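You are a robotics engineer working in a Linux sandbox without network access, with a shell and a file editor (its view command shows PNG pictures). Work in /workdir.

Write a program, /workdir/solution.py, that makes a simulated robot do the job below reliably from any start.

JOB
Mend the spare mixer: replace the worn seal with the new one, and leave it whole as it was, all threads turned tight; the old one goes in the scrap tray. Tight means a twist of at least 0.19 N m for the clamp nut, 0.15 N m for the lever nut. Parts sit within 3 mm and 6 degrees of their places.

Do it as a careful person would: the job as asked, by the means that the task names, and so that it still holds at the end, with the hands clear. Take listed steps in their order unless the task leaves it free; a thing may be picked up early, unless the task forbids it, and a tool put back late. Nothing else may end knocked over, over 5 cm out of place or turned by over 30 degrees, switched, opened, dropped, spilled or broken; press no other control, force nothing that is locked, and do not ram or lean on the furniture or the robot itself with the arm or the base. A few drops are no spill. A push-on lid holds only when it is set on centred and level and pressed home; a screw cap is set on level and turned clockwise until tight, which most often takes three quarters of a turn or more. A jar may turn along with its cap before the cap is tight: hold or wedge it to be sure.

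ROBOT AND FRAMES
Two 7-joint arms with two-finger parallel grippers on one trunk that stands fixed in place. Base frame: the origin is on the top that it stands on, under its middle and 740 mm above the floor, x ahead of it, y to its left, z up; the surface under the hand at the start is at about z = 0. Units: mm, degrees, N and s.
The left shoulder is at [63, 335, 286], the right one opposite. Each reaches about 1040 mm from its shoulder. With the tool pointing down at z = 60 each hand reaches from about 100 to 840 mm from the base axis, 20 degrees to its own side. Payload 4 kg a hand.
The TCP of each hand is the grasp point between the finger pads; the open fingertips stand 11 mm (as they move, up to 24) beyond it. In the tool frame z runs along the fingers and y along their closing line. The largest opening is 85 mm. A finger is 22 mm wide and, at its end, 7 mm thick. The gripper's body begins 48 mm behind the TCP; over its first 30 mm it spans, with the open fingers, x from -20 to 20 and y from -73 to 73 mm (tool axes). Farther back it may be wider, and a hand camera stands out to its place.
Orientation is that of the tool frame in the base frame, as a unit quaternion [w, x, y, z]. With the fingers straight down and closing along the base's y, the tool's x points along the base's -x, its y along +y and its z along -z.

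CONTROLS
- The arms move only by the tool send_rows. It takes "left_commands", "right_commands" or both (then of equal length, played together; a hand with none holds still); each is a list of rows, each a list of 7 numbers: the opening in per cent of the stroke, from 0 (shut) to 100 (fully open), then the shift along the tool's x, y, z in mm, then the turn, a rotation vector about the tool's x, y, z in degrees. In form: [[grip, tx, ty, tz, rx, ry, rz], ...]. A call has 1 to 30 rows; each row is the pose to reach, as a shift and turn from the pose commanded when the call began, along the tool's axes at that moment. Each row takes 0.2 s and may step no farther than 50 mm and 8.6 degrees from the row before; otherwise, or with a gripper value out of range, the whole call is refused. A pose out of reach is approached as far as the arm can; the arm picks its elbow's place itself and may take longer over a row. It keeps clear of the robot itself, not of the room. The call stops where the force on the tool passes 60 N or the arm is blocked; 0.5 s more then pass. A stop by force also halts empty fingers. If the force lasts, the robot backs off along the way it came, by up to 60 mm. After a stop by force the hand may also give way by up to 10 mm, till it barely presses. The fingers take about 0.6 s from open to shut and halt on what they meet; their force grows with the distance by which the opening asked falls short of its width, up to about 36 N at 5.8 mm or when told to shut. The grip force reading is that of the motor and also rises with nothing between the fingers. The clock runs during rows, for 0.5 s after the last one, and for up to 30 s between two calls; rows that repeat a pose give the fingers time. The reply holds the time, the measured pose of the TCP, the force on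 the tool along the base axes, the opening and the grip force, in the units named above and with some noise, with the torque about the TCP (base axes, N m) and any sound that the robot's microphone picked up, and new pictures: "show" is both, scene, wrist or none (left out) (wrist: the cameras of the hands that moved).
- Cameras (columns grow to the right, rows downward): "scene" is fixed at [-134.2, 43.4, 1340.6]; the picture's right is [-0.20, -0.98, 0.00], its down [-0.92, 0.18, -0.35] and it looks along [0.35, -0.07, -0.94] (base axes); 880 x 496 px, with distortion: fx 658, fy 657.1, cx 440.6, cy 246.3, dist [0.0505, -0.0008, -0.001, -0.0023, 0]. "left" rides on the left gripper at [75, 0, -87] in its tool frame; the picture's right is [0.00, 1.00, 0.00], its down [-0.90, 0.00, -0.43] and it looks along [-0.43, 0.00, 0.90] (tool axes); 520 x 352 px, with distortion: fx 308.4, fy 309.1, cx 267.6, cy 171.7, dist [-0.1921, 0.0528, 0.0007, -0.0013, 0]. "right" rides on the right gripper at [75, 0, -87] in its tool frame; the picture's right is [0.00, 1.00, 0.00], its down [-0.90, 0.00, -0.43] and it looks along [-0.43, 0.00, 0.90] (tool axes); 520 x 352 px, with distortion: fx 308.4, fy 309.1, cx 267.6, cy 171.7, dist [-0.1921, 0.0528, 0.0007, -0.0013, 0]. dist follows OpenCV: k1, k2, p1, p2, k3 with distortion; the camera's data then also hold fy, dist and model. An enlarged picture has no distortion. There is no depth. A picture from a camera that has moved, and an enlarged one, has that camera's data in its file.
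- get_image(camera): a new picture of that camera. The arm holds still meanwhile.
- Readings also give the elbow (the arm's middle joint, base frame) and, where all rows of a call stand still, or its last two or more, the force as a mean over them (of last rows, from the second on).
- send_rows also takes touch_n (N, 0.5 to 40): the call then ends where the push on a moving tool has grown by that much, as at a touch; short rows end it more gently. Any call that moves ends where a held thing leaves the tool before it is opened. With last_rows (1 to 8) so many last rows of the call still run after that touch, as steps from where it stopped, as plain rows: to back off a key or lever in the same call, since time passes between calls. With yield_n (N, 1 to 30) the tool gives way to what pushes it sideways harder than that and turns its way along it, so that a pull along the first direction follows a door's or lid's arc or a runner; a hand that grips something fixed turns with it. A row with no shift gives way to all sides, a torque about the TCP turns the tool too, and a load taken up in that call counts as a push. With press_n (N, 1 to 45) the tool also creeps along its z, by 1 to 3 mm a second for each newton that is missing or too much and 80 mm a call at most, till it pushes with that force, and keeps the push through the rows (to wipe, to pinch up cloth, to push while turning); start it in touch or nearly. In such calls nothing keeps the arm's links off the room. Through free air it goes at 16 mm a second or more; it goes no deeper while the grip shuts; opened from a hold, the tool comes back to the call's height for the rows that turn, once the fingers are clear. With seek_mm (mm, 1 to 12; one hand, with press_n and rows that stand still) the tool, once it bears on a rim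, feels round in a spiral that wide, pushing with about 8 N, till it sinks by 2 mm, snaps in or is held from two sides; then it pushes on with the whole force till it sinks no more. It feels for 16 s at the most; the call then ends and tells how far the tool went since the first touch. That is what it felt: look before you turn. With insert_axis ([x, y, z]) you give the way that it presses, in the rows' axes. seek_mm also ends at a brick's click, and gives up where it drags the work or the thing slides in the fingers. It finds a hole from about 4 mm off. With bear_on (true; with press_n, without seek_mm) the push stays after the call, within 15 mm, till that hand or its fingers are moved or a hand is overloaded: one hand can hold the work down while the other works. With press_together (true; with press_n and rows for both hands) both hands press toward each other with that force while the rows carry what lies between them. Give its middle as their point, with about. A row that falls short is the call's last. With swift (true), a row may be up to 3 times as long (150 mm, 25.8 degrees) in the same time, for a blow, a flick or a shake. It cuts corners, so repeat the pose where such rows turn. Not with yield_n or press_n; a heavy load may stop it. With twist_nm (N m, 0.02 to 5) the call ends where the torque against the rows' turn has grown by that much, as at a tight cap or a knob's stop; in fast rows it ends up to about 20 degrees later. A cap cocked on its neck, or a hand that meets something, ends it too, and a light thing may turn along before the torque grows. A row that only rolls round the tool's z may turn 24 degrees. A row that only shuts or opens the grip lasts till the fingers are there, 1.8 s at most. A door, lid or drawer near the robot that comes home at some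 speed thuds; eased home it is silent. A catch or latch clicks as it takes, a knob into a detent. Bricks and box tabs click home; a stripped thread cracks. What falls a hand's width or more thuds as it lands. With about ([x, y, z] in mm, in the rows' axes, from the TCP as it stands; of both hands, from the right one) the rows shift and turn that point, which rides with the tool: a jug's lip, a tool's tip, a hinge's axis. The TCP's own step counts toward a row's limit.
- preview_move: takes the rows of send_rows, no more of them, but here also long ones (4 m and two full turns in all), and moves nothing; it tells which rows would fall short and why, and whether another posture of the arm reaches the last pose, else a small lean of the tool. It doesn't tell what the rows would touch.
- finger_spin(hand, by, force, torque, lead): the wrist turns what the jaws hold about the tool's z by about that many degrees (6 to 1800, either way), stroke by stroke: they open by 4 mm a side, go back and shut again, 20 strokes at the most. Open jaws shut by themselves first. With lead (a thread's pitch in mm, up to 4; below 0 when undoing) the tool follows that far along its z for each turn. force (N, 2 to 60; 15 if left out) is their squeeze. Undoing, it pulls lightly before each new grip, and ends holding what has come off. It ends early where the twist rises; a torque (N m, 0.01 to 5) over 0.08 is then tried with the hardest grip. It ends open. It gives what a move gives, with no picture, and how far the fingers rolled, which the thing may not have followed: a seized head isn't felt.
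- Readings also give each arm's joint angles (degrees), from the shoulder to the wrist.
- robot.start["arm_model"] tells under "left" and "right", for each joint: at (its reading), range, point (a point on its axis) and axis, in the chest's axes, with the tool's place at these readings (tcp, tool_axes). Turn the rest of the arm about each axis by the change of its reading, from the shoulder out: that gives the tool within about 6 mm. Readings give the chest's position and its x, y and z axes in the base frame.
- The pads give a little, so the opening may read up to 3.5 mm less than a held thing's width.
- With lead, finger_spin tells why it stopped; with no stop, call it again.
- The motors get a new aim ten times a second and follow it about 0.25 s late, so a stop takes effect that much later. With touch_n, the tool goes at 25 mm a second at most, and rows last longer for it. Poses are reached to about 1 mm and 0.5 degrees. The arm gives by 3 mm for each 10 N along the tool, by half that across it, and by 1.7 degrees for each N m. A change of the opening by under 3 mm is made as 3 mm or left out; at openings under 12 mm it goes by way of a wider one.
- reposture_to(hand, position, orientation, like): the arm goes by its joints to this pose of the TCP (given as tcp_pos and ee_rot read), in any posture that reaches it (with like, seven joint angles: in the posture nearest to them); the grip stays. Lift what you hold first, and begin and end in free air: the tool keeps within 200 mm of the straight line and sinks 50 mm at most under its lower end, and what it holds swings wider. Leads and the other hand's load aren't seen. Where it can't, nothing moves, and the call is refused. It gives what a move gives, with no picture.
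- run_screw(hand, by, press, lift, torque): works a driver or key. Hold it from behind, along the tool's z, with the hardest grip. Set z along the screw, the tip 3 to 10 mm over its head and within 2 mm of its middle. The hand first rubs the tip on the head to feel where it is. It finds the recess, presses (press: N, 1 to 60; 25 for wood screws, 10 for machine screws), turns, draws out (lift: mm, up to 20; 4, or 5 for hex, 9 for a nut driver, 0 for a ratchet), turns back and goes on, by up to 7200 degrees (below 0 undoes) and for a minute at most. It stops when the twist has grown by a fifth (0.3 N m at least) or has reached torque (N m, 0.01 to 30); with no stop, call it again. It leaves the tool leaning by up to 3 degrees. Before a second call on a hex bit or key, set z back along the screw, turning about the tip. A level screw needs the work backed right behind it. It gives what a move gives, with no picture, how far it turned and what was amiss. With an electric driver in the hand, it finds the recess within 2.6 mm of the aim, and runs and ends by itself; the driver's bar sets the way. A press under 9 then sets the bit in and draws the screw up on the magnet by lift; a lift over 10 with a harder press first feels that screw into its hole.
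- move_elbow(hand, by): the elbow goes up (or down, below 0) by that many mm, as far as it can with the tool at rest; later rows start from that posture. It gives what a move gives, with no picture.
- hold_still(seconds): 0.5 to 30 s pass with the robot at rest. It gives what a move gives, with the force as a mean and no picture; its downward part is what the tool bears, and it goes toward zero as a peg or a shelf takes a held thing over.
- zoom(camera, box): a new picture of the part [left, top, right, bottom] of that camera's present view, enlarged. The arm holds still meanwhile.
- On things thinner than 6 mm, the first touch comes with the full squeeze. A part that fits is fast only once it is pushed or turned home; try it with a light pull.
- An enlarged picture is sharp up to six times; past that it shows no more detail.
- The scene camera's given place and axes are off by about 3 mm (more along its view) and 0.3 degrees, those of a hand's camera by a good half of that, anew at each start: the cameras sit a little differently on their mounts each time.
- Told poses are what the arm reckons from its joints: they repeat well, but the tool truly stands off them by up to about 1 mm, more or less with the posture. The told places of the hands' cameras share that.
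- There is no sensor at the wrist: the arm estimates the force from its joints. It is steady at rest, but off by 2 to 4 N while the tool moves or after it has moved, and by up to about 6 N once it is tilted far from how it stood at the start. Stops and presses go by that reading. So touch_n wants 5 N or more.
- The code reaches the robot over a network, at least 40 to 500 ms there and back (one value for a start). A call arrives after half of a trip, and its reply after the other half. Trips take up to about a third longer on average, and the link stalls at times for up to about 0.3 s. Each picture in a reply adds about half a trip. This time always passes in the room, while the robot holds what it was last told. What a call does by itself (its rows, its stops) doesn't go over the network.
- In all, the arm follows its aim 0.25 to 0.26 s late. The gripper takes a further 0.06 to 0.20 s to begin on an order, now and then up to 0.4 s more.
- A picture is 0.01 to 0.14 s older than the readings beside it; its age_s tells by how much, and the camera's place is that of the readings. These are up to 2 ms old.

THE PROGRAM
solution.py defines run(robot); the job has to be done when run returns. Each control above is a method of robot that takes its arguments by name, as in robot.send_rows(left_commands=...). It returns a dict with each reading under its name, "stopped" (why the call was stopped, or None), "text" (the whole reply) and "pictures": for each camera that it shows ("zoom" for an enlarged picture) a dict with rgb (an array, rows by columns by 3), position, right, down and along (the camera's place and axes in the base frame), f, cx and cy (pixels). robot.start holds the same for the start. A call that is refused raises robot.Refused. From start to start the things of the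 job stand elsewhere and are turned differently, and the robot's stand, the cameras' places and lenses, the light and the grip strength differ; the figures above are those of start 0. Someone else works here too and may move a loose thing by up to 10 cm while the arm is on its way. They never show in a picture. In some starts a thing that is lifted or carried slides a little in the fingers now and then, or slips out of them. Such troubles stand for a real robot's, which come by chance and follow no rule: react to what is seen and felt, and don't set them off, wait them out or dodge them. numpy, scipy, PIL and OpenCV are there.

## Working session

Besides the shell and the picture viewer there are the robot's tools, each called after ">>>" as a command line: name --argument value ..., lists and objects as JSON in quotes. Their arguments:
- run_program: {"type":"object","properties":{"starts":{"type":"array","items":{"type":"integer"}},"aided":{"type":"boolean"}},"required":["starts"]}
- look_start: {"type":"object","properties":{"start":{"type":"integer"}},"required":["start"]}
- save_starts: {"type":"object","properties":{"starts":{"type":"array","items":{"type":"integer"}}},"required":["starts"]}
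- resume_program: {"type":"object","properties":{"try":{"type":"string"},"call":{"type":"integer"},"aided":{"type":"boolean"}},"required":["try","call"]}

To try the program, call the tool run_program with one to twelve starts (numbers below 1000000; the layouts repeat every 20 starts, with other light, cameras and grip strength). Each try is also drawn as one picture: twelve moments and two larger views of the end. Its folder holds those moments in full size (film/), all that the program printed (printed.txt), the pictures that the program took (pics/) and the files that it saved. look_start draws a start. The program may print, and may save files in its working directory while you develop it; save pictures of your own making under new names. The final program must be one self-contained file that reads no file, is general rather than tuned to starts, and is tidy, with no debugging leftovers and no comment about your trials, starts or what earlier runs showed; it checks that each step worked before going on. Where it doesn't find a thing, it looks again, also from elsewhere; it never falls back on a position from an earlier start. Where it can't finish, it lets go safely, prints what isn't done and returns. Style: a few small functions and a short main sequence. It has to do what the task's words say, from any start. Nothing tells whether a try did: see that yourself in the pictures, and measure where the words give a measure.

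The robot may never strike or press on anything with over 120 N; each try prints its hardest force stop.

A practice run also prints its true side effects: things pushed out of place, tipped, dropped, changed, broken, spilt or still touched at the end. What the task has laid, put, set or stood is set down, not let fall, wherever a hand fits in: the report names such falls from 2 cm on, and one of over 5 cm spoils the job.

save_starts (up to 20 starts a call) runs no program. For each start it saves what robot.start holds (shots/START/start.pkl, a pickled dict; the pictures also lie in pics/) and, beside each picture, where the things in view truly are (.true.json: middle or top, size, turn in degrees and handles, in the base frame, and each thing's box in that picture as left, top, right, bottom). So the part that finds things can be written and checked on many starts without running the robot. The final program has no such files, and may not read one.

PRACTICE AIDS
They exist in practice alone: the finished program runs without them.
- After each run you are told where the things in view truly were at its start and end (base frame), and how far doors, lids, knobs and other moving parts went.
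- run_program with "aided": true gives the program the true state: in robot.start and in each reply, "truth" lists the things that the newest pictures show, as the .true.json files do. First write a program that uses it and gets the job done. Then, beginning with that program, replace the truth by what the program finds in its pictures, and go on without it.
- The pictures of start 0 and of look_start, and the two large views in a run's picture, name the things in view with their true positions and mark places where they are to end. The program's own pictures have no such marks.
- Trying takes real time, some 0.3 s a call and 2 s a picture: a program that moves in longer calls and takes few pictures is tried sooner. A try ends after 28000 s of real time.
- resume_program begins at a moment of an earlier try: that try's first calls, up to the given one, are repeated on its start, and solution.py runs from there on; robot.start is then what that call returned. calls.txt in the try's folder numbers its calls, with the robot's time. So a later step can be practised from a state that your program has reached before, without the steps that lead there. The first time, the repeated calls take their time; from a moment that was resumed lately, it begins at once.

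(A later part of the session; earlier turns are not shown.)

```bash
cd /workdir && ls && ls dev && wc -l core.py && sed -n 1,400p core.py
```

```text
core.py
dev
mk.sh
mont.py
pics
runs
shots
solution.py
start0
sum.sh
tab.py
__pycache__
aided.py
b1.py
cart.py
cart2.py
cart3.py
ch.py
ch2.py
ch3.py
core_020.py
core_021.py
core_022b.py
core_025.py
core_027.py
drops.py
e1.py
e2.py
e3.py
e4.py
ev.py
f1.py
f2.py
f3.py
geo.py
geo2.py
h2.py
hold.py
hook.py
lg.sh
lib.py
ln.sh
mock.py
p.sh
p1.py
p2.py
recm.py
say.sh
st.py
strokes.py
t1.py
vis.py
x_drop.py
1156 core.py
"""Mends the mixer tap: strips it down to the worn seal, scraps that, fits the new one and rebuilds the tap.

Units are mm, degrees and N, in the base frame. A pose is (x, y, z of the foot, yaw, lean about x, lean about y).
A hand's heading is the direction in which its camera stands out.
"""
import copy
from contextlib import suppress
from dataclasses import dataclass, replace

import cv2
import numpy as np
from scipy.spatial.distance import cdist
from scipy.spatial.transform import Rotation

RNG = np.random.default_rng(0)
FLIP = np.diag([1.0, -1.0, -1.0])  # between the tool's axes and the hand's, whose z points up
UP = np.array([0.0, 0.0, 1.0])
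OPEN = 85
LEANS = (-60, 30)  # between these the hand swings to stand a fallen part up
TABLE = np.stack(np.meshgrid(np.arange(0, 800, 5.0), np.arange(-500, 700, 5.0), [0.0], indexing="ij"), -1)[:, :, 0]


class Trouble(Exception):
    """A step did not work."""


# ---------------------------------------------------------------- geometry

def wrap(angle, period=360):
    return (angle + period / 2) % period - period / 2


def unit(angle):
    return np.array([np.cos(np.radians(angle)), np.sin(np.radians(angle)), 0.0])


def bearing(vector):
    return np.degrees(np.arctan2(vector[1], vector[0]))


def apart(a, b):
    return np.hypot(a[0] - b[0], a[1] - b[1])


def turn(vector):
    return Rotation.from_rotvec(vector, degrees=True).as_matrix()


def axes_of(poses):
    return Rotation.from_euler("zxy", poses[..., 3:], degrees=True).as_matrix()


def fingertips(width):
    """How far the fingertips stand beyond the TCP at an opening."""
    return 57.15 * np.sqrt(1 - (width / 114.3 - 0.089) ** 2) - 32.6


# ---------------------------------------------------------------- the parts
# An outline holds points on a part's edges, the way each edge runs, the side from which it can be seen,
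# and, for the contour of a round wall, the wall's radius along its axis.

def ring(radius, z, x=0, y=0, side=0, face=0):
    out = np.array([unit(a) for a in np.linspace(0, 360, int(18 + 2.5 * radius), endpoint=False)])
    return np.array([radius * out + [x, y, z], 0.2 * np.cross(out, UP), side * out + face * UP, 0 * out])


def line(a, b, count, side=(0, 0, 0), radius=0):
    run = np.subtract(b, a)
    points, way = a + np.outer((np.arange(count) + 0.5) / count, run), run / np.linalg.norm(run)
    return np.array(np.broadcast_arrays(points, 0.2 * way, side, radius * way))


def join(*pieces):
    return np.concatenate(pieces, axis=1)


def polygon(sides, across, z, count):
    corners = [across / 2 / np.cos(np.pi / sides) * unit(90 + (k + 0.5) * 360 / sides) + z * UP
               for k in range(sides + 1)]
    return join(*(line(a, b, count) for a, b in zip(corners, corners[1:])))


def wall(radius, low, high):
    return join(*(line(low * UP, high * UP, int(6 + 0.6 * (high - low)), radius=r) for r in (radius, -radius)))


def drum(radius, low, high):
    return join(wall(radius, low, high), ring(radius, low, side=1, face=-1), ring(radius, high, side=1, face=1))


def hex_bar(across, low, high):
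    """The half of a hexagonal bar that shows when it lies on a flat."""
    corners = [across / 3 ** 0.5 * unit(a) for a in (90, 150, 210, 270)]
    return join(*(line(a + low * UP, a + high * UP, 24) for a in corners),
                *(line(a + z * UP, b + z * UP, 10) for a, b in zip(corners, corners[1:]) for z in (low, high)))


def handle(root, tip):
    """The two long edges of the lever's handle, at these heights."""
    return join(*(line((24, y, root), (80, y, tip), 20) for y in (-9.5, 9.5)))


def is_blue(r, g, b):
    return (b > 1.15 * r + 5) & (b > g)


def is_red(r, g, b):
    return (r > 2.2 * g) & (r > 2.2 * b) & (r > 40)


def is_pale(r, g, b):
    return g > 85


def is_dark(r, g, b):
    return (g < 90) & ~is_blue(r, g, b)


@dataclass(eq=False)
class Part:
    name: str
    outline: np.ndarray
    width: float
    height: float
    tips: float = 0      # height of the fingertips over its foot when it is gripped
    seat: float = 0      # height of its foot on the mixer
    period: float = 0    # the turn after which it looks the same; 0 for a round part
    flats: float = 0     # the turn between two ways to grip it; 0 for any way
    pitch: float = 0
    turns: float = 0
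    tight: float = 0     # the twist, in N m, to which a nut is turned
    tint: object = None  # a test for the colour of its middle
    pivot: tuple = ()    # of a fallen part: the height of the point to hold it by, before and after a quarter turn
    ends: tuple = ()     # of a lying part: the length between two faces to grip it by, and the fingertips' height then

    @property
    def grip(self):
        """Height of the TCP over its foot when it is gripped."""
        return self.tips + fingertips(self.width)

    @property
    def rest(self):
        """Height of its foot when it is set on the mixer and not yet screwed down."""
        return self.seat + self.pitch * self.turns


SEAL = join(ring(17.2, 7), ring(17.2, 0, side=1), ring(4, 7, x=8), ring(4, 7, x=-8),
            ring(2.6, 7, y=10.9), ring(2.6, 7, y=-10.9))
STEM = Part("stem", join(polygon(4, 8.6, 72, 8), *(edge for a in (45, 135, 225, 315) for edge in (
    line(6.2 * unit(a) + 55 * UP, 6.2 * unit(a) + 71 * UP, 8, unit(a)),
    line(6.3 * unit(a) + 54 * UP, 6.3 * unit(a + 90) + 54 * UP, 8, unit(a + 45))))), 9, 55, period=90)
LEVER_NUT = Part("lever nut", join(ring(11.9, 14.2), ring(11.9, 14.2), ring(12, 0.7, side=1)),
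                 25, 15, tips=1.5, seat=167, pitch=1, turns=6.1, tight=0.22, tint=is_pale)
LEVER = Part("lever", join(ring(21, 19, side=-1), ring(21, 19, side=-1), ring(21, -0.5, side=1), polygon(4, 9.4, 20, 10),
                           handle(17, 26)), 42, 20, tips=3, seat=147, period=360, flats=180)
COVER = Part("cover", join(ring(27.3, 70), ring(11.7, 70), ring(27.5, 0, side=1)), 55, 70, tips=40, seat=76)
CLAMP_NUT = Part("clamp nut", join(polygon(6, 43.2, 63.5, 12), ring(11.2, 63.5), ring(22, 0.3, side=1)),
                 44, 64, tips=36, seat=78.5, period=60, flats=60, pitch=1.5, turns=3, tight=0.3)
RING = Part("thrust ring", join(ring(17.85, 8), ring(11.3, 8), ring(17.85, 0, side=1)), 36, 8, tips=2.5, seat=129)
CARTRIDGE = Part("cartridge", join(ring(17.5, 0, side=1), ring(17.5, 8.3, side=1), ring(17.5, 34.4),
                                   ring(16.6, 35.9, side=1), ring(10.4, 35.8, side=1), ring(10.4, 51.6, side=-1),
                                   ring(9, 53.8, side=1), STEM.outline), 35, 83, tips=15, seat=93, period=90)
WORN_SEAL = Part("worn seal", SEAL, 35, 7, tips=1, seat=86, period=180, tint=is_dark)
NEW_SEAL = Part("new seal", SEAL, 35, 7, tips=1, seat=86, period=180, tint=is_blue)
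BOSS = Part("seal's seat", join(ring(17.8, 10), ring(25.9, 0.3), ring(3.5, 10, x=8), ring(3.5, 10, x=-8)),
            52, 25, seat=76, period=180)
TRAY = Part("scrap tray", join(*(line((-52, y, 26), (52, y, 26), 24) for y in (-47, 47)),
                               *(line((x, -35, 26), (x, 35, 26), 18) for x in (-64.5, 64.5))),
            130, 4, period=180, tint=is_red)
MIXER_TOP = Part("mixer", join(ring(11.9, 14.2), ring(11.9, 14.2), ring(21, -1, side=-1), ring(27.3, -21, side=1)),
                 55, 15, seat=167)
STAND_TOP, TRAY_FLOOR, TALLEST = 18, 4, 83


def lying(part, outline, hold, width=None, roll=0, **more):
    """A part on its side, its top end pointing along its yaw, placed by the point at `hold` from its foot."""
    radius = part.width / 2
    outline = outline @ turn(roll * UP) @ turn([0, -90, 0])
    outline[0] += [-hold, 0, radius]
    return Part(part.name, outline, width or part.width, part.width, tips=11 - radius / 5, period=360, flats=180,
                pivot=(radius, hold), **more)


def inverted(part, outline, hold, tint=None):
    """A part that stands on its head, with its outline as it then is."""
    radius = part.width / 2
    return Part(part.name, outline, part.width, part.height, tips=hold + 11 - 1.2 * radius, period=part.period,
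                flats=part.flats, tint=tint, pivot=(hold, radius))


FALLEN = {
    LEVER_NUT: [lying(LEVER_NUT, drum(12.3, 0.3, 14.7), 12.5, ends=(15, 8)),
                inverted(LEVER_NUT, join(drum(12, 0.7, 14.5), ring(3, 15)), 12.5, is_dark)],
    LEVER: [*(lying(LEVER, join(drum(21, 0, 19.5), handle(14, 23), handle(19, 28)), 10, roll=r) for r in (82, -82)),
            inverted(LEVER, join(drum(21, 1, 21), polygon(4, 9.4, 21, 10), handle(9, 5)), 17)],
    COVER: [lying(COVER, drum(27.5, 0, 70), 42, ends=(70, 30)),
            inverted(COVER, join(drum(27.4, 0, 70), ring(25.5, 70), ring(11.7, 3, side=-1)), 42)],
    CLAMP_NUT: [lying(CLAMP_NUT, join(wall(22, 0, 18), ring(22, 0, side=1, face=-1), hex_bar(43, 18, 63.5)), 38, 48,
                      ends=(64, 29)),
                inverted(CLAMP_NUT, join(ring(22, 64), ring(20.2, 64), ring(11.2, 7, side=-1), polygon(6, 44, 46, 6)),
                         38)],
    RING: [lying(RING, join(drum(17.85, 0, 8), ring(11.3, 0, face=-1), ring(11.3, 8, face=1)), 4)],
    CARTRIDGE: [lying(CARTRIDGE, join(drum(17.5, 0, 35), ring(17.5, 8.3, side=1), drum(10.4, 36, 53), wall(5, 54, 72)),
                      24, ends=(36, 29))],
    WORN_SEAL: [lying(WORN_SEAL, drum(17.3, 0, 7), 3.5, tint=is_dark)],
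    NEW_SEAL: [lying(NEW_SEAL, drum(17.3, 0, 7), 3.5, tint=is_blue)],
}


def by_the_ends(shape, pose):
    """The same lying part and its pose, told for a grip on its two ends."""
    length, tips = shape.ends
    along = length / 2 - shape.pivot[1]
    outline = shape.outline @ turn(90 * UP)
    outline[0] += [0, along, 0]
    return replace(shape, outline=outline, width=length, tips=tips), pose + [*(along * unit(pose[3])), 90, 0, 0]


def squashed(seal, yaw, share):
    """A seal as it looks between the fingers."""
    across = unit(90 - yaw)
    return replace(seal, outline=seal.outline @ (np.eye(3) + (share - 1) * np.outer(across, across)))


def stroke(part):
    """How far the wrist turns a nut with one grip."""
    return 0 if not part.pitch else 180 if part.flats else 240


# ---------------------------------------------------------------- seeing

class View:
    """A picture with its camera, and for each direction a map of the distance to the next edge that runs that way."""
    WAYS, TRIALS = 12, 150000

    def __init__(self, picture, mount):
        self.rgb = picture["rgb"]
        self.gain = 128 / max(np.median(self.rgb[..., 1]), 20)
        self.lens = (picture["f"], picture.get("fy", picture["f"]), picture["cx"], picture["cy"],
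                     picture.get("dist", [0] * 5))
        self.axes = np.array([picture["right"], picture["down"], picture["along"]], float).T
        self.eye = np.array(picture["position"], float) + mount
        soft = cv2.GaussianBlur(np.log(self.rgb.astype(np.float32) + 70), (0, 0), 0.9) * 1000
        gx, gy = cv2.Sobel(soft, -1, 1, 0), cv2.Sobel(soft, -1, 0, 1)
        channel = np.hypot(gx, gy).argmax(2)[..., None]
        gx, gy = (np.take_along_axis(g, channel, 2)[..., 0] for g in (gx, gy))
        self.slope = np.hypot(gx, gy)
        low = max(45, 2.5 * np.median(self.slope))
        edges = cv2.Canny(gx.astype(np.int16), gy.astype(np.int16), low, 1.5 * low, L2gradient=True)
        _, label, stats, _ = cv2.connectedComponentsWithStats(edges)
        edges = (edges > 0) & (stats[label, cv2.CC_STAT_AREA] >= 12)
        way = np.degrees(np.arctan2(gx, -gy))
        sorts = (edges & (abs(wrap(way - 180 * k / self.WAYS, 180)) < 16) for k in range(self.WAYS))
        self.gaps = np.stack([cv2.distanceTransform(np.uint8(~sort), cv2.DIST_L2, 5) for sort in sorts])

    def within(self, origin, axes):
        """The same view, told in another frame."""
        other = copy.copy(self)
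        other.eye, other.axes = (self.eye - origin) @ axes, axes.T @ self.axes
        return other

    def pixels(self, points):
        fx, fy, cx, cy, (k1, k2, p1, p2, k3) = self.lens
        seen = (points - self.eye) @ self.axes
        x, y = (seen[..., i] / np.maximum(seen[..., 2], 1) for i in (0, 1))
        r2 = x * x + y * y
        if k1:
            bend = 1 + r2 * (k1 + r2 * (k2 + r2 * k3))
            x, y = (x * bend + 2 * p1 * x * y + p2 * (r2 + 2 * x * x),
                    y * bend + 2 * p2 * x * y + p1 * (r2 + 2 * y * y))
        u, v = cx + fx * x, cy + fy * y
        rows, columns = self.slope.shape
        return u, v, (u > 0) & (u < columns - 1) & (v > 0) & (v < rows - 1) & (r2 < 2)

    def sample(self, image, points):
        """The image's values where the points show, and whether they show."""
        u, v, inside = self.pixels(points)
        return image[np.rint(v * inside).astype(int), np.rint(u * inside).astype(int)], inside

    def match(self, outline, poses, slack):
        """For each pose, the share of the outline that lies within about `slack` mm of an edge."""
        points, ahead, side, bulge = outline[:, None] @ axes_of(poses).transpose(0, 2, 1)
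        points += poses[:, None, :3]
        if outline[3].any():
            across = np.cross(bulge, self.eye - points)
            points += across * (np.linalg.norm(outline[3], axis=1) / (np.linalg.norm(across, axis=2) + 1e-9))[..., None]
        u, v, inside = self.pixels(points)
        u2, v2, _ = self.pixels(points + ahead)
        way = np.rint(np.arctan2(v2 - v, u2 - u) * self.WAYS / np.pi).astype(int) % self.WAYS
        gap = self.gaps[way, np.rint(v * inside).astype(int), np.rint(u * inside).astype(int)]
        facing = np.einsum("pni,pni->pn", side, self.eye - points) >= 0
        pixel = np.linalg.norm(self.eye - poses[:, :3], axis=1)[:, None] / self.lens[0]
        hit = np.exp(-0.5 * gap ** 2 / (0.8 + (slack / pixel) ** 2))
        return (hit * inside * facing).sum(1) / np.maximum(facing.sum(1), 1)

    def refine(self, outline, pose, spread, low=-np.inf, high=np.inf):
        """Closes in on the best pose nearby, with an ever tighter cloud of trial poses."""
        cloud = np.diag(np.square(spread))
        for step in range(14):
            poses = np.clip(RNG.multivariate_normal(pose, cloud, 160), low, high)
            best = poses[np.argsort(-self.match(outline, poses, max(0.12, 0.8 * 0.7 ** step)))[:20]]
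            cloud = 0.2 * cloud + 0.8 * (best - pose).T @ (best - pose) / len(best)
            pose = best.mean(0)
        return self.match(outline, pose[None], 0.25)[0], pose

    def tinted(self, part, places):
        """Whether the part would show in this picture, with its colour at or near its middle."""
        if not part.tint:
            return self.pixels(places + part.height / 2 * UP)[2]
        samples = [self.sample(self.rgb, places + [x * part.width, 0, part.height]) for x in (-0.2, 0, 0.2)]
        return np.any([inside & part.tint(*colour.T * self.gain) for colour, inside in samples], 0)

    def find(self, part, guess, reach, tries=3):
        """The best fits of a part within `reach` of a guessed pose, as (score, pose), the best first."""
        steps = np.array([2.5, 2.5, 3, min(10, 250 / np.abs(part.outline[0, :, :2]).max()), 5, 5])
        low, high = np.subtract(guess, reach), np.add(guess, reach)
        reach = np.minimum(reach, [np.inf, np.inf, np.inf, part.period / 2, 90, 90])
        ticks = [g + s * np.arange(-(r // s), r // s + 1) for g, r, s in zip(guess, reach, steps)]
        places, angles = (np.stack(np.meshgrid(*three), -1).reshape(-1, 3) for three in (ticks[:3], ticks[3:]))
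        places = places[self.tinted(part, places)]
        count = len(places) * len(angles)
        trials = np.arange(count) if count < self.TRIALS else RNG.integers(count, size=self.TRIALS)
        coarse = max(1, count / self.TRIALS) ** 0.2
        poses = np.c_[places[trials // len(angles)], angles[trials % len(angles)]]
        sparse = part.outline[:, ::4 if len(poses) > 3000 else 1]
        score = np.hstack([self.match(sparse, chunk, coarse) for chunk in np.array_split(poses, 1 + len(poses) // 2000)])
        fits = []
        while len(fits) < tries and score.any():
            pose = poses[score.argmax()]
            fits.append(self.refine(part.outline, pose, np.minimum(reach, 0.6 * coarse * steps), low, high))
            score[(abs(poses - pose) < 1.5 * steps).all(1)] = 0
        fits = [fit for fit in fits if self.tinted(part, fit[1][:3])]
        return sorted(fits, key=lambda fit: -fit[0]) or [(0, np.array(guess, float))]


class Stereo(View):
    """Several views of one place, judged together."""

    def __init__(self, views):
        self.views, self.tinted = views, views[0].tinted

    def match(self, outline, poses, slack):
        return np.mean([view.match(outline, poses, slack + 0.4) for view in self.views], 0)


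def bare_table(views):
    """Places that some view shows as bare wood, and places along their borders."""
    near = (abs(TABLE[..., :2] - (230, 100)) < (130, 220)).all(2)
    hues = [np.diff(np.log(cv2.blur(view.rgb, (3, 3)) + 5.0)) for view in views]
    samples = [view.sample(hue, TABLE) for view, hue in zip(views, hues)]
    usual = np.median(np.vstack([hue[inside & near] for hue, inside in samples]), 0)
    bare = np.zeros(TABLE.shape[:2], np.uint8)
    for view, hue in zip(views, hues):
        wood = (np.linalg.norm(hue - usual, axis=2) < 0.17) & (view.slope < max(150, 5 * np.median(view.slope)))
        shown, inside = view.sample(cv2.erode(np.uint8(wood), np.ones((3, 3))), TABLE)
        bare |= shown & inside
    bare = cv2.medianBlur(bare, 3)
    border = (cv2.dilate(bare, np.ones((3, 3))) > bare) & (np.indices(bare.shape).sum(0) % 2 == 0)
    return TABLE[::2, ::2][bare[::2, ::2] > 0], TABLE[border][:, :2]


def changes(before, after, known):
    """Where two views from one place show the table differently, known discs aside. The plainest come first."""
    old, new = (np.log(cv2.blur(view.rgb, (2, 2)) + np.float32(20)) for view in (before, after))
    new -= np.median(new - old, (0, 1))
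    excess = np.maximum(new - cv2.dilate(old, np.ones((5, 5))), cv2.erode(old, np.ones((5, 5))) - new).max(2)
    contrast = np.multiply(*after.sample(cv2.blur(np.clip(excess - 0.1, 0, 0.3), (3, 3)), TABLE + 12 * UP))
    for x, y, radius, top in known:
        for z in np.linspace(0, top, 8):
            scale = (after.eye[2] - 12) / (after.eye[2] - z)
            middle = after.eye[:2] + scale * ([x, y] - after.eye[:2])
            contrast[np.linalg.norm(TABLE[..., :2] - middle, axis=2) < scale * radius + 6] = 0
    contrast = cv2.GaussianBlur(contrast, (0, 0), 2.5)
    peaks = (contrast == cv2.dilate(contrast, np.ones((13, 13)))) & (contrast > 0.01)
    return TABLE[peaks][np.argsort(-contrast[peaks])]


# ---------------------------------------------------------------- moving

class Arm:
    """Steers one hand, or the part that it holds: `to` plans a stretch of the way and `run` drives what is planned."""

    def __init__(self, robot, side):
        self.robot, self.side, self.sign = robot, side, 1 if side == "left" else -1
        self.shoulder = np.add(robot.start["arm_model"][side]["point"][1], robot.start["chest position"])
        self.reply, self.width, self.snapped = robot.start, OPEN, False
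        self.picture = robot.start["pictures"][side]
        self.start = self.measured()
        self.mount = np.zeros(3)  # how far the camera sits off its told place, in the hand's axes
        self.believe(*self.start, 0)
        self.lean().let_go()

    def reading(self, name):
        return self.reply[f"{self.side}_{name}"]

    def measured(self):
        w, x, y, z = self.reading("ee_rot")
        return np.array(self.reading("tcp_pos"), float), Rotation.from_quat([x, y, z, w]).as_matrix() @ FLIP

    def believe(self, place, axes, near):
```

```bash
cd /workdir && sed -n 400,790p core.py
```

```text
    def believe(self, place, axes, near):
        """Takes this as the commanded pose. The heading counts on past a full turn, from `near`."""
        self.heading = near + wrap(bearing(axes[:, 0]) - near)
        lean = Rotation.from_matrix(turn(-self.heading * UP) @ axes).as_rotvec(degrees=True)
        self.path = [(self.width, place, self.heading, lean)]

    def halt(self):
        """Drops what is planned, and keeps the lean that the hand has."""
        self.path = self.path[:1]
        self.level = self.path[0][3]

    def let_go(self):
        self.offset, self.holding = np.zeros(3), False

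    def hold(self, offset):
        """From now on places are those of a point of the held part, given in the hand's axes."""
        self.offset, self.holding = np.array(offset, float), True

    def lean(self, about_x=0, about_y=0):
        """Sets the lean that the hand takes on over the next stretch."""
        self.level = np.array([about_x, about_y, 0.0])
        return self

    @property
    def place(self):
        place, axes = self.measured()
        return place + axes @ self.offset

    def easy(self, place):
        """The heading that leaves the wrist in the middle of its range."""
        return bearing(place[:2] - self.shoulder[:2])

    def nearest(self, xy, z):
        """The place next to a given one that the arm reaches at this height."""
        out, limit = xy[:2] - self.shoulder[:2], np.sqrt(720 ** 2 - (z + 310 - self.shoulder[2]) ** 2)
        return self.shoulder[:2] + out * min(1, limit / np.linalg.norm(out))

    def detour(self, xy):
        """The place halfway to another, moved out where that keeps the elbow from swinging over the shoulder."""
        ends = np.array([self.place[:2], xy[:2]]) - self.shoulder[:2]
        reach = min(360, *np.linalg.norm(ends, axis=1))
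        return self.shoulder[:2] + ends.mean(0) * max(1, reach / np.linalg.norm(ends.mean(0)))

    def can_swing(self, places, heading):
        """Whether the wrist stays neither too near to the shoulder nor too far while the hand swings at these places."""
        wrists = [places + 330 * turn(lean * unit(heading + 90)) @ UP for lean in (0, *LEANS)]
        return (abs(np.linalg.norm(wrists - self.shoulder, axis=2) - 475) < 210).all(0)

    def to(self, xy=None, z=None, heading=None, width=None, pace=35, roll=23):
        _, place, heading0, lean0 = self.path[-1]
        start = place + turn(heading0 * UP) @ turn(lean0) @ self.offset
        goal = np.array([*(start if xy is None else xy)[:2], start[2] if z is None else z])
        swing = 0 if heading is None else heading - heading0
        self.width = self.width if width is None else min(width, OPEN)
        if self.level.any() or np.linalg.norm(goal - start) > 0.015 * abs(swing):
            roll = min(roll, 7.4)  # only a pure roll may be fast
        count = int(np.ceil(max(1, np.linalg.norm(goal - start) / pace, abs(swing) / roll,
                                np.linalg.norm(self.level - lean0) / 4)))
        for share in np.arange(1, count + 1) / count:
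            way, lean = heading0 + share * swing, lean0 + share * (self.level - lean0)
            place = start + share * (goal - start) - turn(way * UP) @ turn(lean) @ self.offset
            self.path.append((self.width, place, way, lean))
        return self

    def send(self, rows, **how):
        """Sends rows and tells why they stopped."""
        self.reply = self.robot.send_rows(**{f"{self.side}_commands": rows}, show="none", **how)
        self.snapped |= "snap" in self.reply["text"].partition("heard:")[2].partition("\n")[0]
        if self.holding and "held thing" in (self.reply["stopped"] or ""):
            self.believe(*self.measured(), self.easy(self.place))
            self.let_go()
            raise Trouble("it slipped out of the fingers")
        return self.reply["stopped"]

    def run(self, **limits):
        """Drives the planned way. Tells whether a touch or a twist ended it early."""
        ahead, self.path = self.path[1:], self.path[:1]
        while ahead:
            _, origin, heading0, lean0 = self.path[0]
            tool = turn(heading0 * UP) @ turn(lean0) @ FLIP
            rolling = np.abs(np.diff([heading0] + [step[2] for step in ahead[:30]])).max() > 7.5
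            rows = []
            while ahead and len(rows) < 30 and (rolling or abs(ahead[0][2] - heading0) < 175):
                width, place, heading, lean = ahead.pop(0)
                spin = Rotation.from_matrix(tool.T @ turn(heading * UP) @ turn(lean) @ FLIP).as_rotvec(degrees=True)
                spin = (heading0 - heading) * UP if rolling else spin
                rows.append([float(v) for v in (100 * width / OPEN, *((place - origin) @ tool), *spin)])
            stopped = self.send(rows, **limits)
            if stopped or np.linalg.norm(self.measured()[0] - place) > 15:
                self.believe(*self.measured(), self.easy(place))
                if not (stopped and limits):
                    raise Trouble(f"the {self.side} arm did not get there: {stopped or 'it fell short'}")
                return True
            axes = tool @ turn(spin) @ FLIP
            far = np.linalg.norm(place - origin) > 10 or abs(heading - heading0) > 30
            if far and not limits and (self.width or self.holding):  # in free air, mend the drift of the summed steps
                seen, seen_axes = self.measured()
                place, axes = (place + seen) / 2, Rotation.from_matrix([axes, seen_axes]).mean().as_matrix()
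            self.believe(place, axes, heading)
        return False

    def lower(self, xy, z, force=7):
        """Feels its way down to a height, or to what bears it before that. Gives the height that it has reached."""
        for _ in range(6):
            before = self.place[2]
            if not self.to(xy, z, pace=5).run(touch_n=force) or before - self.place[2] < 1.5:
                break
        return self.place[2]

    def seek(self, reach):
        """Feels round for the hole under the held part and pushes the part in."""
        self.send([[0] * 7] * 8, press_n=10, seek_mm=reach)
        self.believe(*self.measured(), self.heading)

    def rise(self, z):
        """Goes straight up to a height, and only then rights the empty hand."""
        if self.place[2] < z - 3:
            self.to(z=z, pace=20)
        return self if self.holding else self.unlean()

    def unlean(self):
        if self.level.any():
            self.lean().to().run()
        return self

    @property
    def tangled(self):
        """Whether the elbow has swung over the shoulder or the wrist is bent the other way."""
        joints = self.reading("joint angles")
        return joints[1] < 0 or joints[5] < 10

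    def straighten(self, place):
        """Goes by the joints to a place in free air, elbow up and wrist in the middle of its range."""
        if self.place[2] < 297:
            self.to(self.nearest(self.place, 300), 300, pace=20).run()
        heading = self.easy(np.array(place))
        x, y, z, w = Rotation.from_matrix(turn(heading * UP) @ FLIP).as_quat()
        try:
            self.reply = self.robot.reposture_to(
                hand=self.side, position=[float(v) for v in place], orientation=[float(v) for v in (w, x, y, z)],
                like=[float(-self.sign * heading), 30, 0, 90, 0, 60, 0])
            self.believe(*self.measured(), heading)
        except self.robot.Refused:
            self.to(self.detour(place), place[2]).to(place, heading=heading).run()
        if not self.holding:
            self.lean()

    def look(self, point=None, half=45):
        """A picture from the hand's camera: all of it, or enlarged to `half` mm about a point."""
        place, axes = self.measured()
        if point is None:
            return View(self.robot.get_image(camera=self.side)["pictures"][self.side], axes @ self.mount)
        told = self.picture
        sight = self.start[0] + self.start[1] @ axes.T @ (point - place) - told["position"]
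        x, y, depth = (sight @ told[name] for name in ("right", "down", "along"))
        rows, columns = told["rgb"].shape[:2]
        size = np.clip(half * told["f"] / depth, 30, rows / 2) * np.array([columns / rows, 1])
        middle = np.clip(np.array([x, y]) * told["f"] / depth + [told["cx"], told["cy"]], size, [columns, rows] - size)
        box = [int(v) for v in (*(middle - size), *(middle + size))]
        return View(self.robot.zoom(camera=self.side, box=box)["pictures"]["zoom"], axes @ self.mount)


def hand_round(part):
    """Discs (x, y, radius, bottom) for the open hand round a part."""
    jaw = part.width / 2 + 8
    discs = [(0, side * y, radius, part.grip + z) for side in (1, -1)
             for y, radius, z in ((jaw + 3, 11, -fingertips(part.width)), (jaw + 18, 18, 15), (55, 22, 48))]
    return discs + [(0, 0, 45, part.grip + 48), (75, 0, 32, part.grip + 62)]


def footprint(part):
    """Discs (distance along its yaw, radius) for an upright part."""
    return [(0, part.width / 2 + 3)] + [(d, 12) for d in (30, 45, 60, 80) if part is LEVER]


def gaps(discs, places, heading, obstacles):
    """The gap between the obstacles (x, y, radius, top) and a hand made of discs, at each of the places."""
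    least = np.full(len(places), np.inf)
    for x, y, radius, bottom in discs:
        centres = places + x * unit(heading) + y * unit(heading + 90)
        gap = cdist(centres[:, :2], obstacles[:, :2]) - obstacles[:, 2] - radius
        gap[obstacles[:, 3] + 5 < centres[:, 2:] + bottom] = np.inf
        least = np.minimum(least, gap.min(1))
    return least


# ---------------------------------------------------------------- the job

RESTS = {"left": (400, 450, 380), "right": (300, -620, 380)}
# Places and headings from which the left hand's camera takes in the table, and more for what it misses there.
LOOKOUTS = [(330, -130, 360, -60), (400, -50, 340, 60), (430, 100, 330, -45), (430, 300, 330, -45), None]
SPARE_LOOKOUTS = [(370, -210, 330, -60), (250, -30, 330, -60), (260, -220, 340, -70)]
# Discs (x, y, radius, bottom) for the room that the hand takes as it swings to stand a part up.
SWEEP = [(0, 0, 60, 0), (-52, 0, 70, 22), (-100, 0, 48, 22), (-175, 0, 52, 60), (-268, 0, 70, 105),
         (40, 0, 70, 50), (115, 0, 38, 30), (150, 0, 55, 200)]


class Job:
    def __init__(self, robot):
        self.robot = robot
        self.left, self.right = Arm(robot, "left"), Arm(robot, "right")
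        self.arm = self.left
        self.axes = {}     # the mixer's axis, as each arm reckons it
        self.spout = 0     # the direction of the spout and the lever
        self.stack = [BOSS, WORN_SEAL, CARTRIDGE, RING, CLAMP_NUT, COVER, LEVER, LEVER_NUT]  # what is on the mixer
        self.loose = {}    # the poses of the things on the table
        self.stand = None  # the new seal's pose on its stand
        self.fallen = []   # the parts that have fallen at some time
        self.views = {}    # the views from the lookouts at the start
        self.bare = []     # the places where the table was bare at the start
        self.clutter = []  # discs (x, y, radius, top) for all else that is on the table
        self.held_yaw = 0  # the held part's yaw against the hand's heading

    @property
    def axis(self):
        return self.axes[self.arm.side]

    @property
    def top(self):
        return max([part.seat + part.height for part in self.stack]
                   + [pose[2] + part.height for part, pose in self.loose.items()])

    @property
    def base(self):
        """The uppermost part on the mixer that sits without play."""
        return [part for part in self.stack if part not in (RING, LEVER)][-1]

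    def seat(self, part):
        return np.array([*self.axis, part.seat, self.spout, 0, 0])

    # -------- getting about

    def travel(self, xy, heading=None, over=0):
        """Goes over to a place, high enough to pass the mixer and all that lies on the table."""
        arm = self.arm
        z, width = (self.top + 15, 0) if arm.holding else (self.top + 35 + over, OPEN)
        xy = arm.nearest(np.minimum(xy[:2], [self.axis[0] + 220, np.inf]), z)  # short of the wall behind the mixer
        if arm.tangled:
            arm.straighten((*xy, 330) if 400 < apart(xy, arm.shoulder) < 600 else (*self.axis, 330))
        heading = arm.easy(xy) if heading is None else heading
        arm.rise(z)
        halfway = heading if abs(heading - arm.heading) > 60 else (heading + arm.heading) / 2
        if halfway == heading:
            arm.to(heading=heading)
        arm.to(arm.detour(xy), max(z, arm.place[2]), halfway, width).to(xy, z, heading).run()

    def use(self, arm):
        """Sends the other arm to its rest and brings this one in."""
        if arm is not self.arm:
            self.arm.straighten(RESTS[self.arm.side])
            arm.straighten((*self.axis, 330))
            self.axes.setdefault(arm.side, self.axis)
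            self.arm = arm
        if not arm.mount.any():
            self.calibrate(self.base)

    def arm_for(self, place):
        return min(self.left, self.right, key=lambda arm: max(225, abs(apart(place, arm.shoulder) - 475)))

    def obstacles(self, without=None):
        """Discs (x, y, radius, top) for all that a hand has to stay clear of."""
        tray = self.loose[TRAY]
        discs = [(0, 0, 150, 1000), (*self.axis, 30, self.top), (*self.axis, 75, 45), (*self.stand[:2], 40, 12)]
        discs += [(*(self.axis + d * unit(self.spout)[:2]), 12, 180 if LEVER in self.stack and d < 90 else 80)
                  for d in range(40, 121, 20)]
        discs += [(x, y, 5, z) for x, y, z in tray[:3] + TRAY.outline[0] @ axes_of(tray).T]
        return np.array(discs + self.footprints(TRAY, without) + self.clutter)

    def footprints(self, *without):
        """Discs for the loose parts."""
        return [(*(pose[:2] + d * unit(pose[3])[:2]), radius, pose[2] + part.height + 10)
                for part, pose in self.loose.items() if part not in without for d, radius in footprint(part)]

    # -------- finding things

    def overlook(self, lookout):
        """The left hand's view from a lookout; without one, the scene camera's while that hand is at its rest."""
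        x, y, z, heading = lookout or (*RESTS["left"], 0)
        self.left.straighten((x, y, z))
        self.left.to((x, y), z, heading, OPEN).run()
        return self.left.look() if lookout else View(self.robot.get_image(camera="scene")["pictures"]["scene"], 0)

    def survey(self):
        """Finds the mixer, the new seal, the tray and the bare table."""
        self.right.straighten(RESTS["right"])
        sought, found = {MIXER_TOP: MIXER_TOP.seat, NEW_SEAL: STAND_TOP, TRAY: 0}, {}
        for lookout in LOOKOUTS + SPARE_LOOKOUTS:
            if sought or lookout in LOOKOUTS:
                self.views[lookout] = view = self.overlook(lookout)
            for part in list(sought) if lookout else ():
                found[part] = self.spot(view, part, [350, 0, sought[part], 180, 0, 0], 350)
                if found[part] is not None:
                    del sought[part]
        if sought:
            raise Trouble(f"the {next(iter(sought)).name} was not found")
        self.axes["left"] = found.pop(MIXER_TOP)[:2]
        self.calibrate(LEVER_NUT)
        self.spout = self.inspect(LEVER, 180)[3]
        self.loose, self.stand = found, found[NEW_SEAL]
        self.bare, borders = bare_table([view for lookout, view in self.views.items() if lookout])
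        known = self.obstacles()
        self.clutter += [(*xy, -10, 280) for xy in borders[(cdist(borders, known[:, :2]) > known[:, 2] + 35).all(1)]]

    def spot(self, view, part, guess, reach):
        """Seeks a part in a wide view and checks it in an enlarged one."""
        for score, pose in view.find(part, guess, [reach, reach, 0, 180, 0, 0], tries=8)[:3]:
            if score > 0.3 and part is not TRAY:
                score, pose = self.close_up(part, pose).find(part, pose, [5, 5, 0, 20, 0, 0])[0]
            if score > 0.45:
                return pose

    def close_up(self, part, pose):
        return self.arm.look(pose[:3] + 0.7 * part.height * UP, max(32, 0.7 * part.height, 1.1 * part.width))

    def calibrate(self, part):
        """Looks at a part on the mixer from three sides, which gives the mixer's axis and the camera's true place."""
        arm, guess, sides, seen = self.arm, self.axis, [], []
        self.travel(guess)
        for swing in (-110, 0, 110):
            arm.to(guess, self.top + 43).to(heading=arm.easy(guess) + swing).run()
            view = arm.look(np.array([*guess, part.seat + 0.7 * part.height]), max(0.7 * part.width + 12, part.height / 2))
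            score, pose = view.find(part, [*guess, part.seat, self.spout, 0, 0], [10, 10, 6, 30, 0, 0])[0]
            if score < 0.4:
                raise Trouble(f"the {part.name} is not where it seemed to be")
            sides.append(np.c_[np.eye(3, 2), -arm.measured()[1]])
            seen.append(pose[:3] - part.seat * UP)
        fit = np.linalg.lstsq(np.vstack(sides), np.hstack(seen), rcond=None)[0]
        self.axes[arm.side], arm.mount = fit[:2], arm.mount + fit[2:]

    def inspect(self, part, yaws=30):
        """The pose of a part on the mixer. Looks from other sides too, where it doesn't show."""
        arm, seat = self.arm, self.seat(part)
        for swing in (0, 50, -50):
            arm.rise(self.top + 40).to(seat, self.top + 40).to(heading=arm.easy(seat) + swing, width=OPEN).run()
            score, pose = self.close_up(part, seat).find(part, seat, [3, 3, 8, yaws, 0, 0])[0]
            if score > 0.35:
                return pose
        if part is self.stack[-1]:
            self.stack.pop()
        raise Trouble(f"the {part.name} is not seen on the mixer")

    def locate(self, part):
        """Finds a thing on the table anew, from over its last known place or else from around that."""
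        last = self.loose[part]
        for shift in [np.zeros(3)] + [70 * unit(a) for a in (0, 120, 240)]:
            heading = self.arm.easy(last)
            self.travel(last[:3] + 30 * unit(heading) + shift, heading)
            view = self.arm.look()
            for reach in (10, 130):
                pose = self.spot(view, part, last, reach)
                if pose is not None:
                    pose[3] = last[3] + wrap(pose[3] - last[3], part.period or 360)
                    last[:] = pose
                    return last
        if part is not TRAY:
            del self.loose[part]
        raise Trouble(f"the {part.name} was not found again")

    def measure_hold(self, part):
        """Sees how the part sits in the fingers, and has the arm steer by its foot. Tells whether it was seen."""
        arm = self.arm
        guess = [0, 0, arm.offset[2], self.held_yaw, 0, 0]
        view = arm.look(arm.place + 0.6 * part.height * UP, max(0.7 * part.width + 4, 0.55 * part.height))
        view = view.within(*arm.measured())
        soft = part.outline is SEAL
        shapes = [squashed(part, self.held_yaw, share) for share in (1, 0.97, 0.95, 0.93)] if soft else [part]
        for slide in (12, 26):
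            reach = [0.7 * slide, 2.4, min(slide, part.height - 5), 10, 4.9 if soft else 0.4, slide + 3]
            fits = [(*view.find(shape, guess, reach)[0], shape) for shape in shapes]
            score, pose, shape = max(fits, key=lambda fit: fit[0])
            if score > 0.45:
                break
        if score < 0.35:
            return False
        if abs(pose[2] - guess[2]) < 2.5 and abs(pose[5]) < 2.5:  # it has not slid, so its height is known
            pose = view.find(shape, [*pose[:2], guess[2], *pose[3:5], 0], [3, 1, 0, 2, 1, 0])[0][1]
        arm.lean(*-pose[4:]).hold(pose[:3])
        self.held_yaw = view.find(STEM, pose, [2, 2, 0, 15, 0, 0])[0][1][3] if part is CARTRIDGE else pose[3]
        return True

    # -------- handling

    def close_on(self, part, foot, yaw):
        arm = self.arm
        arm.to(width=0).run()
        if abs(arm.reading("opening") - part.width + 1) > max(3.5, 0.11 * part.width):
            raise Trouble(f"the fingers did not get the {part.name}")
        place, axes = arm.measured()
        self.held_yaw = wrap(yaw - arm.heading)
        arm.hold((0, 0, (foot - place[2]) / axes[2, 2]))
```

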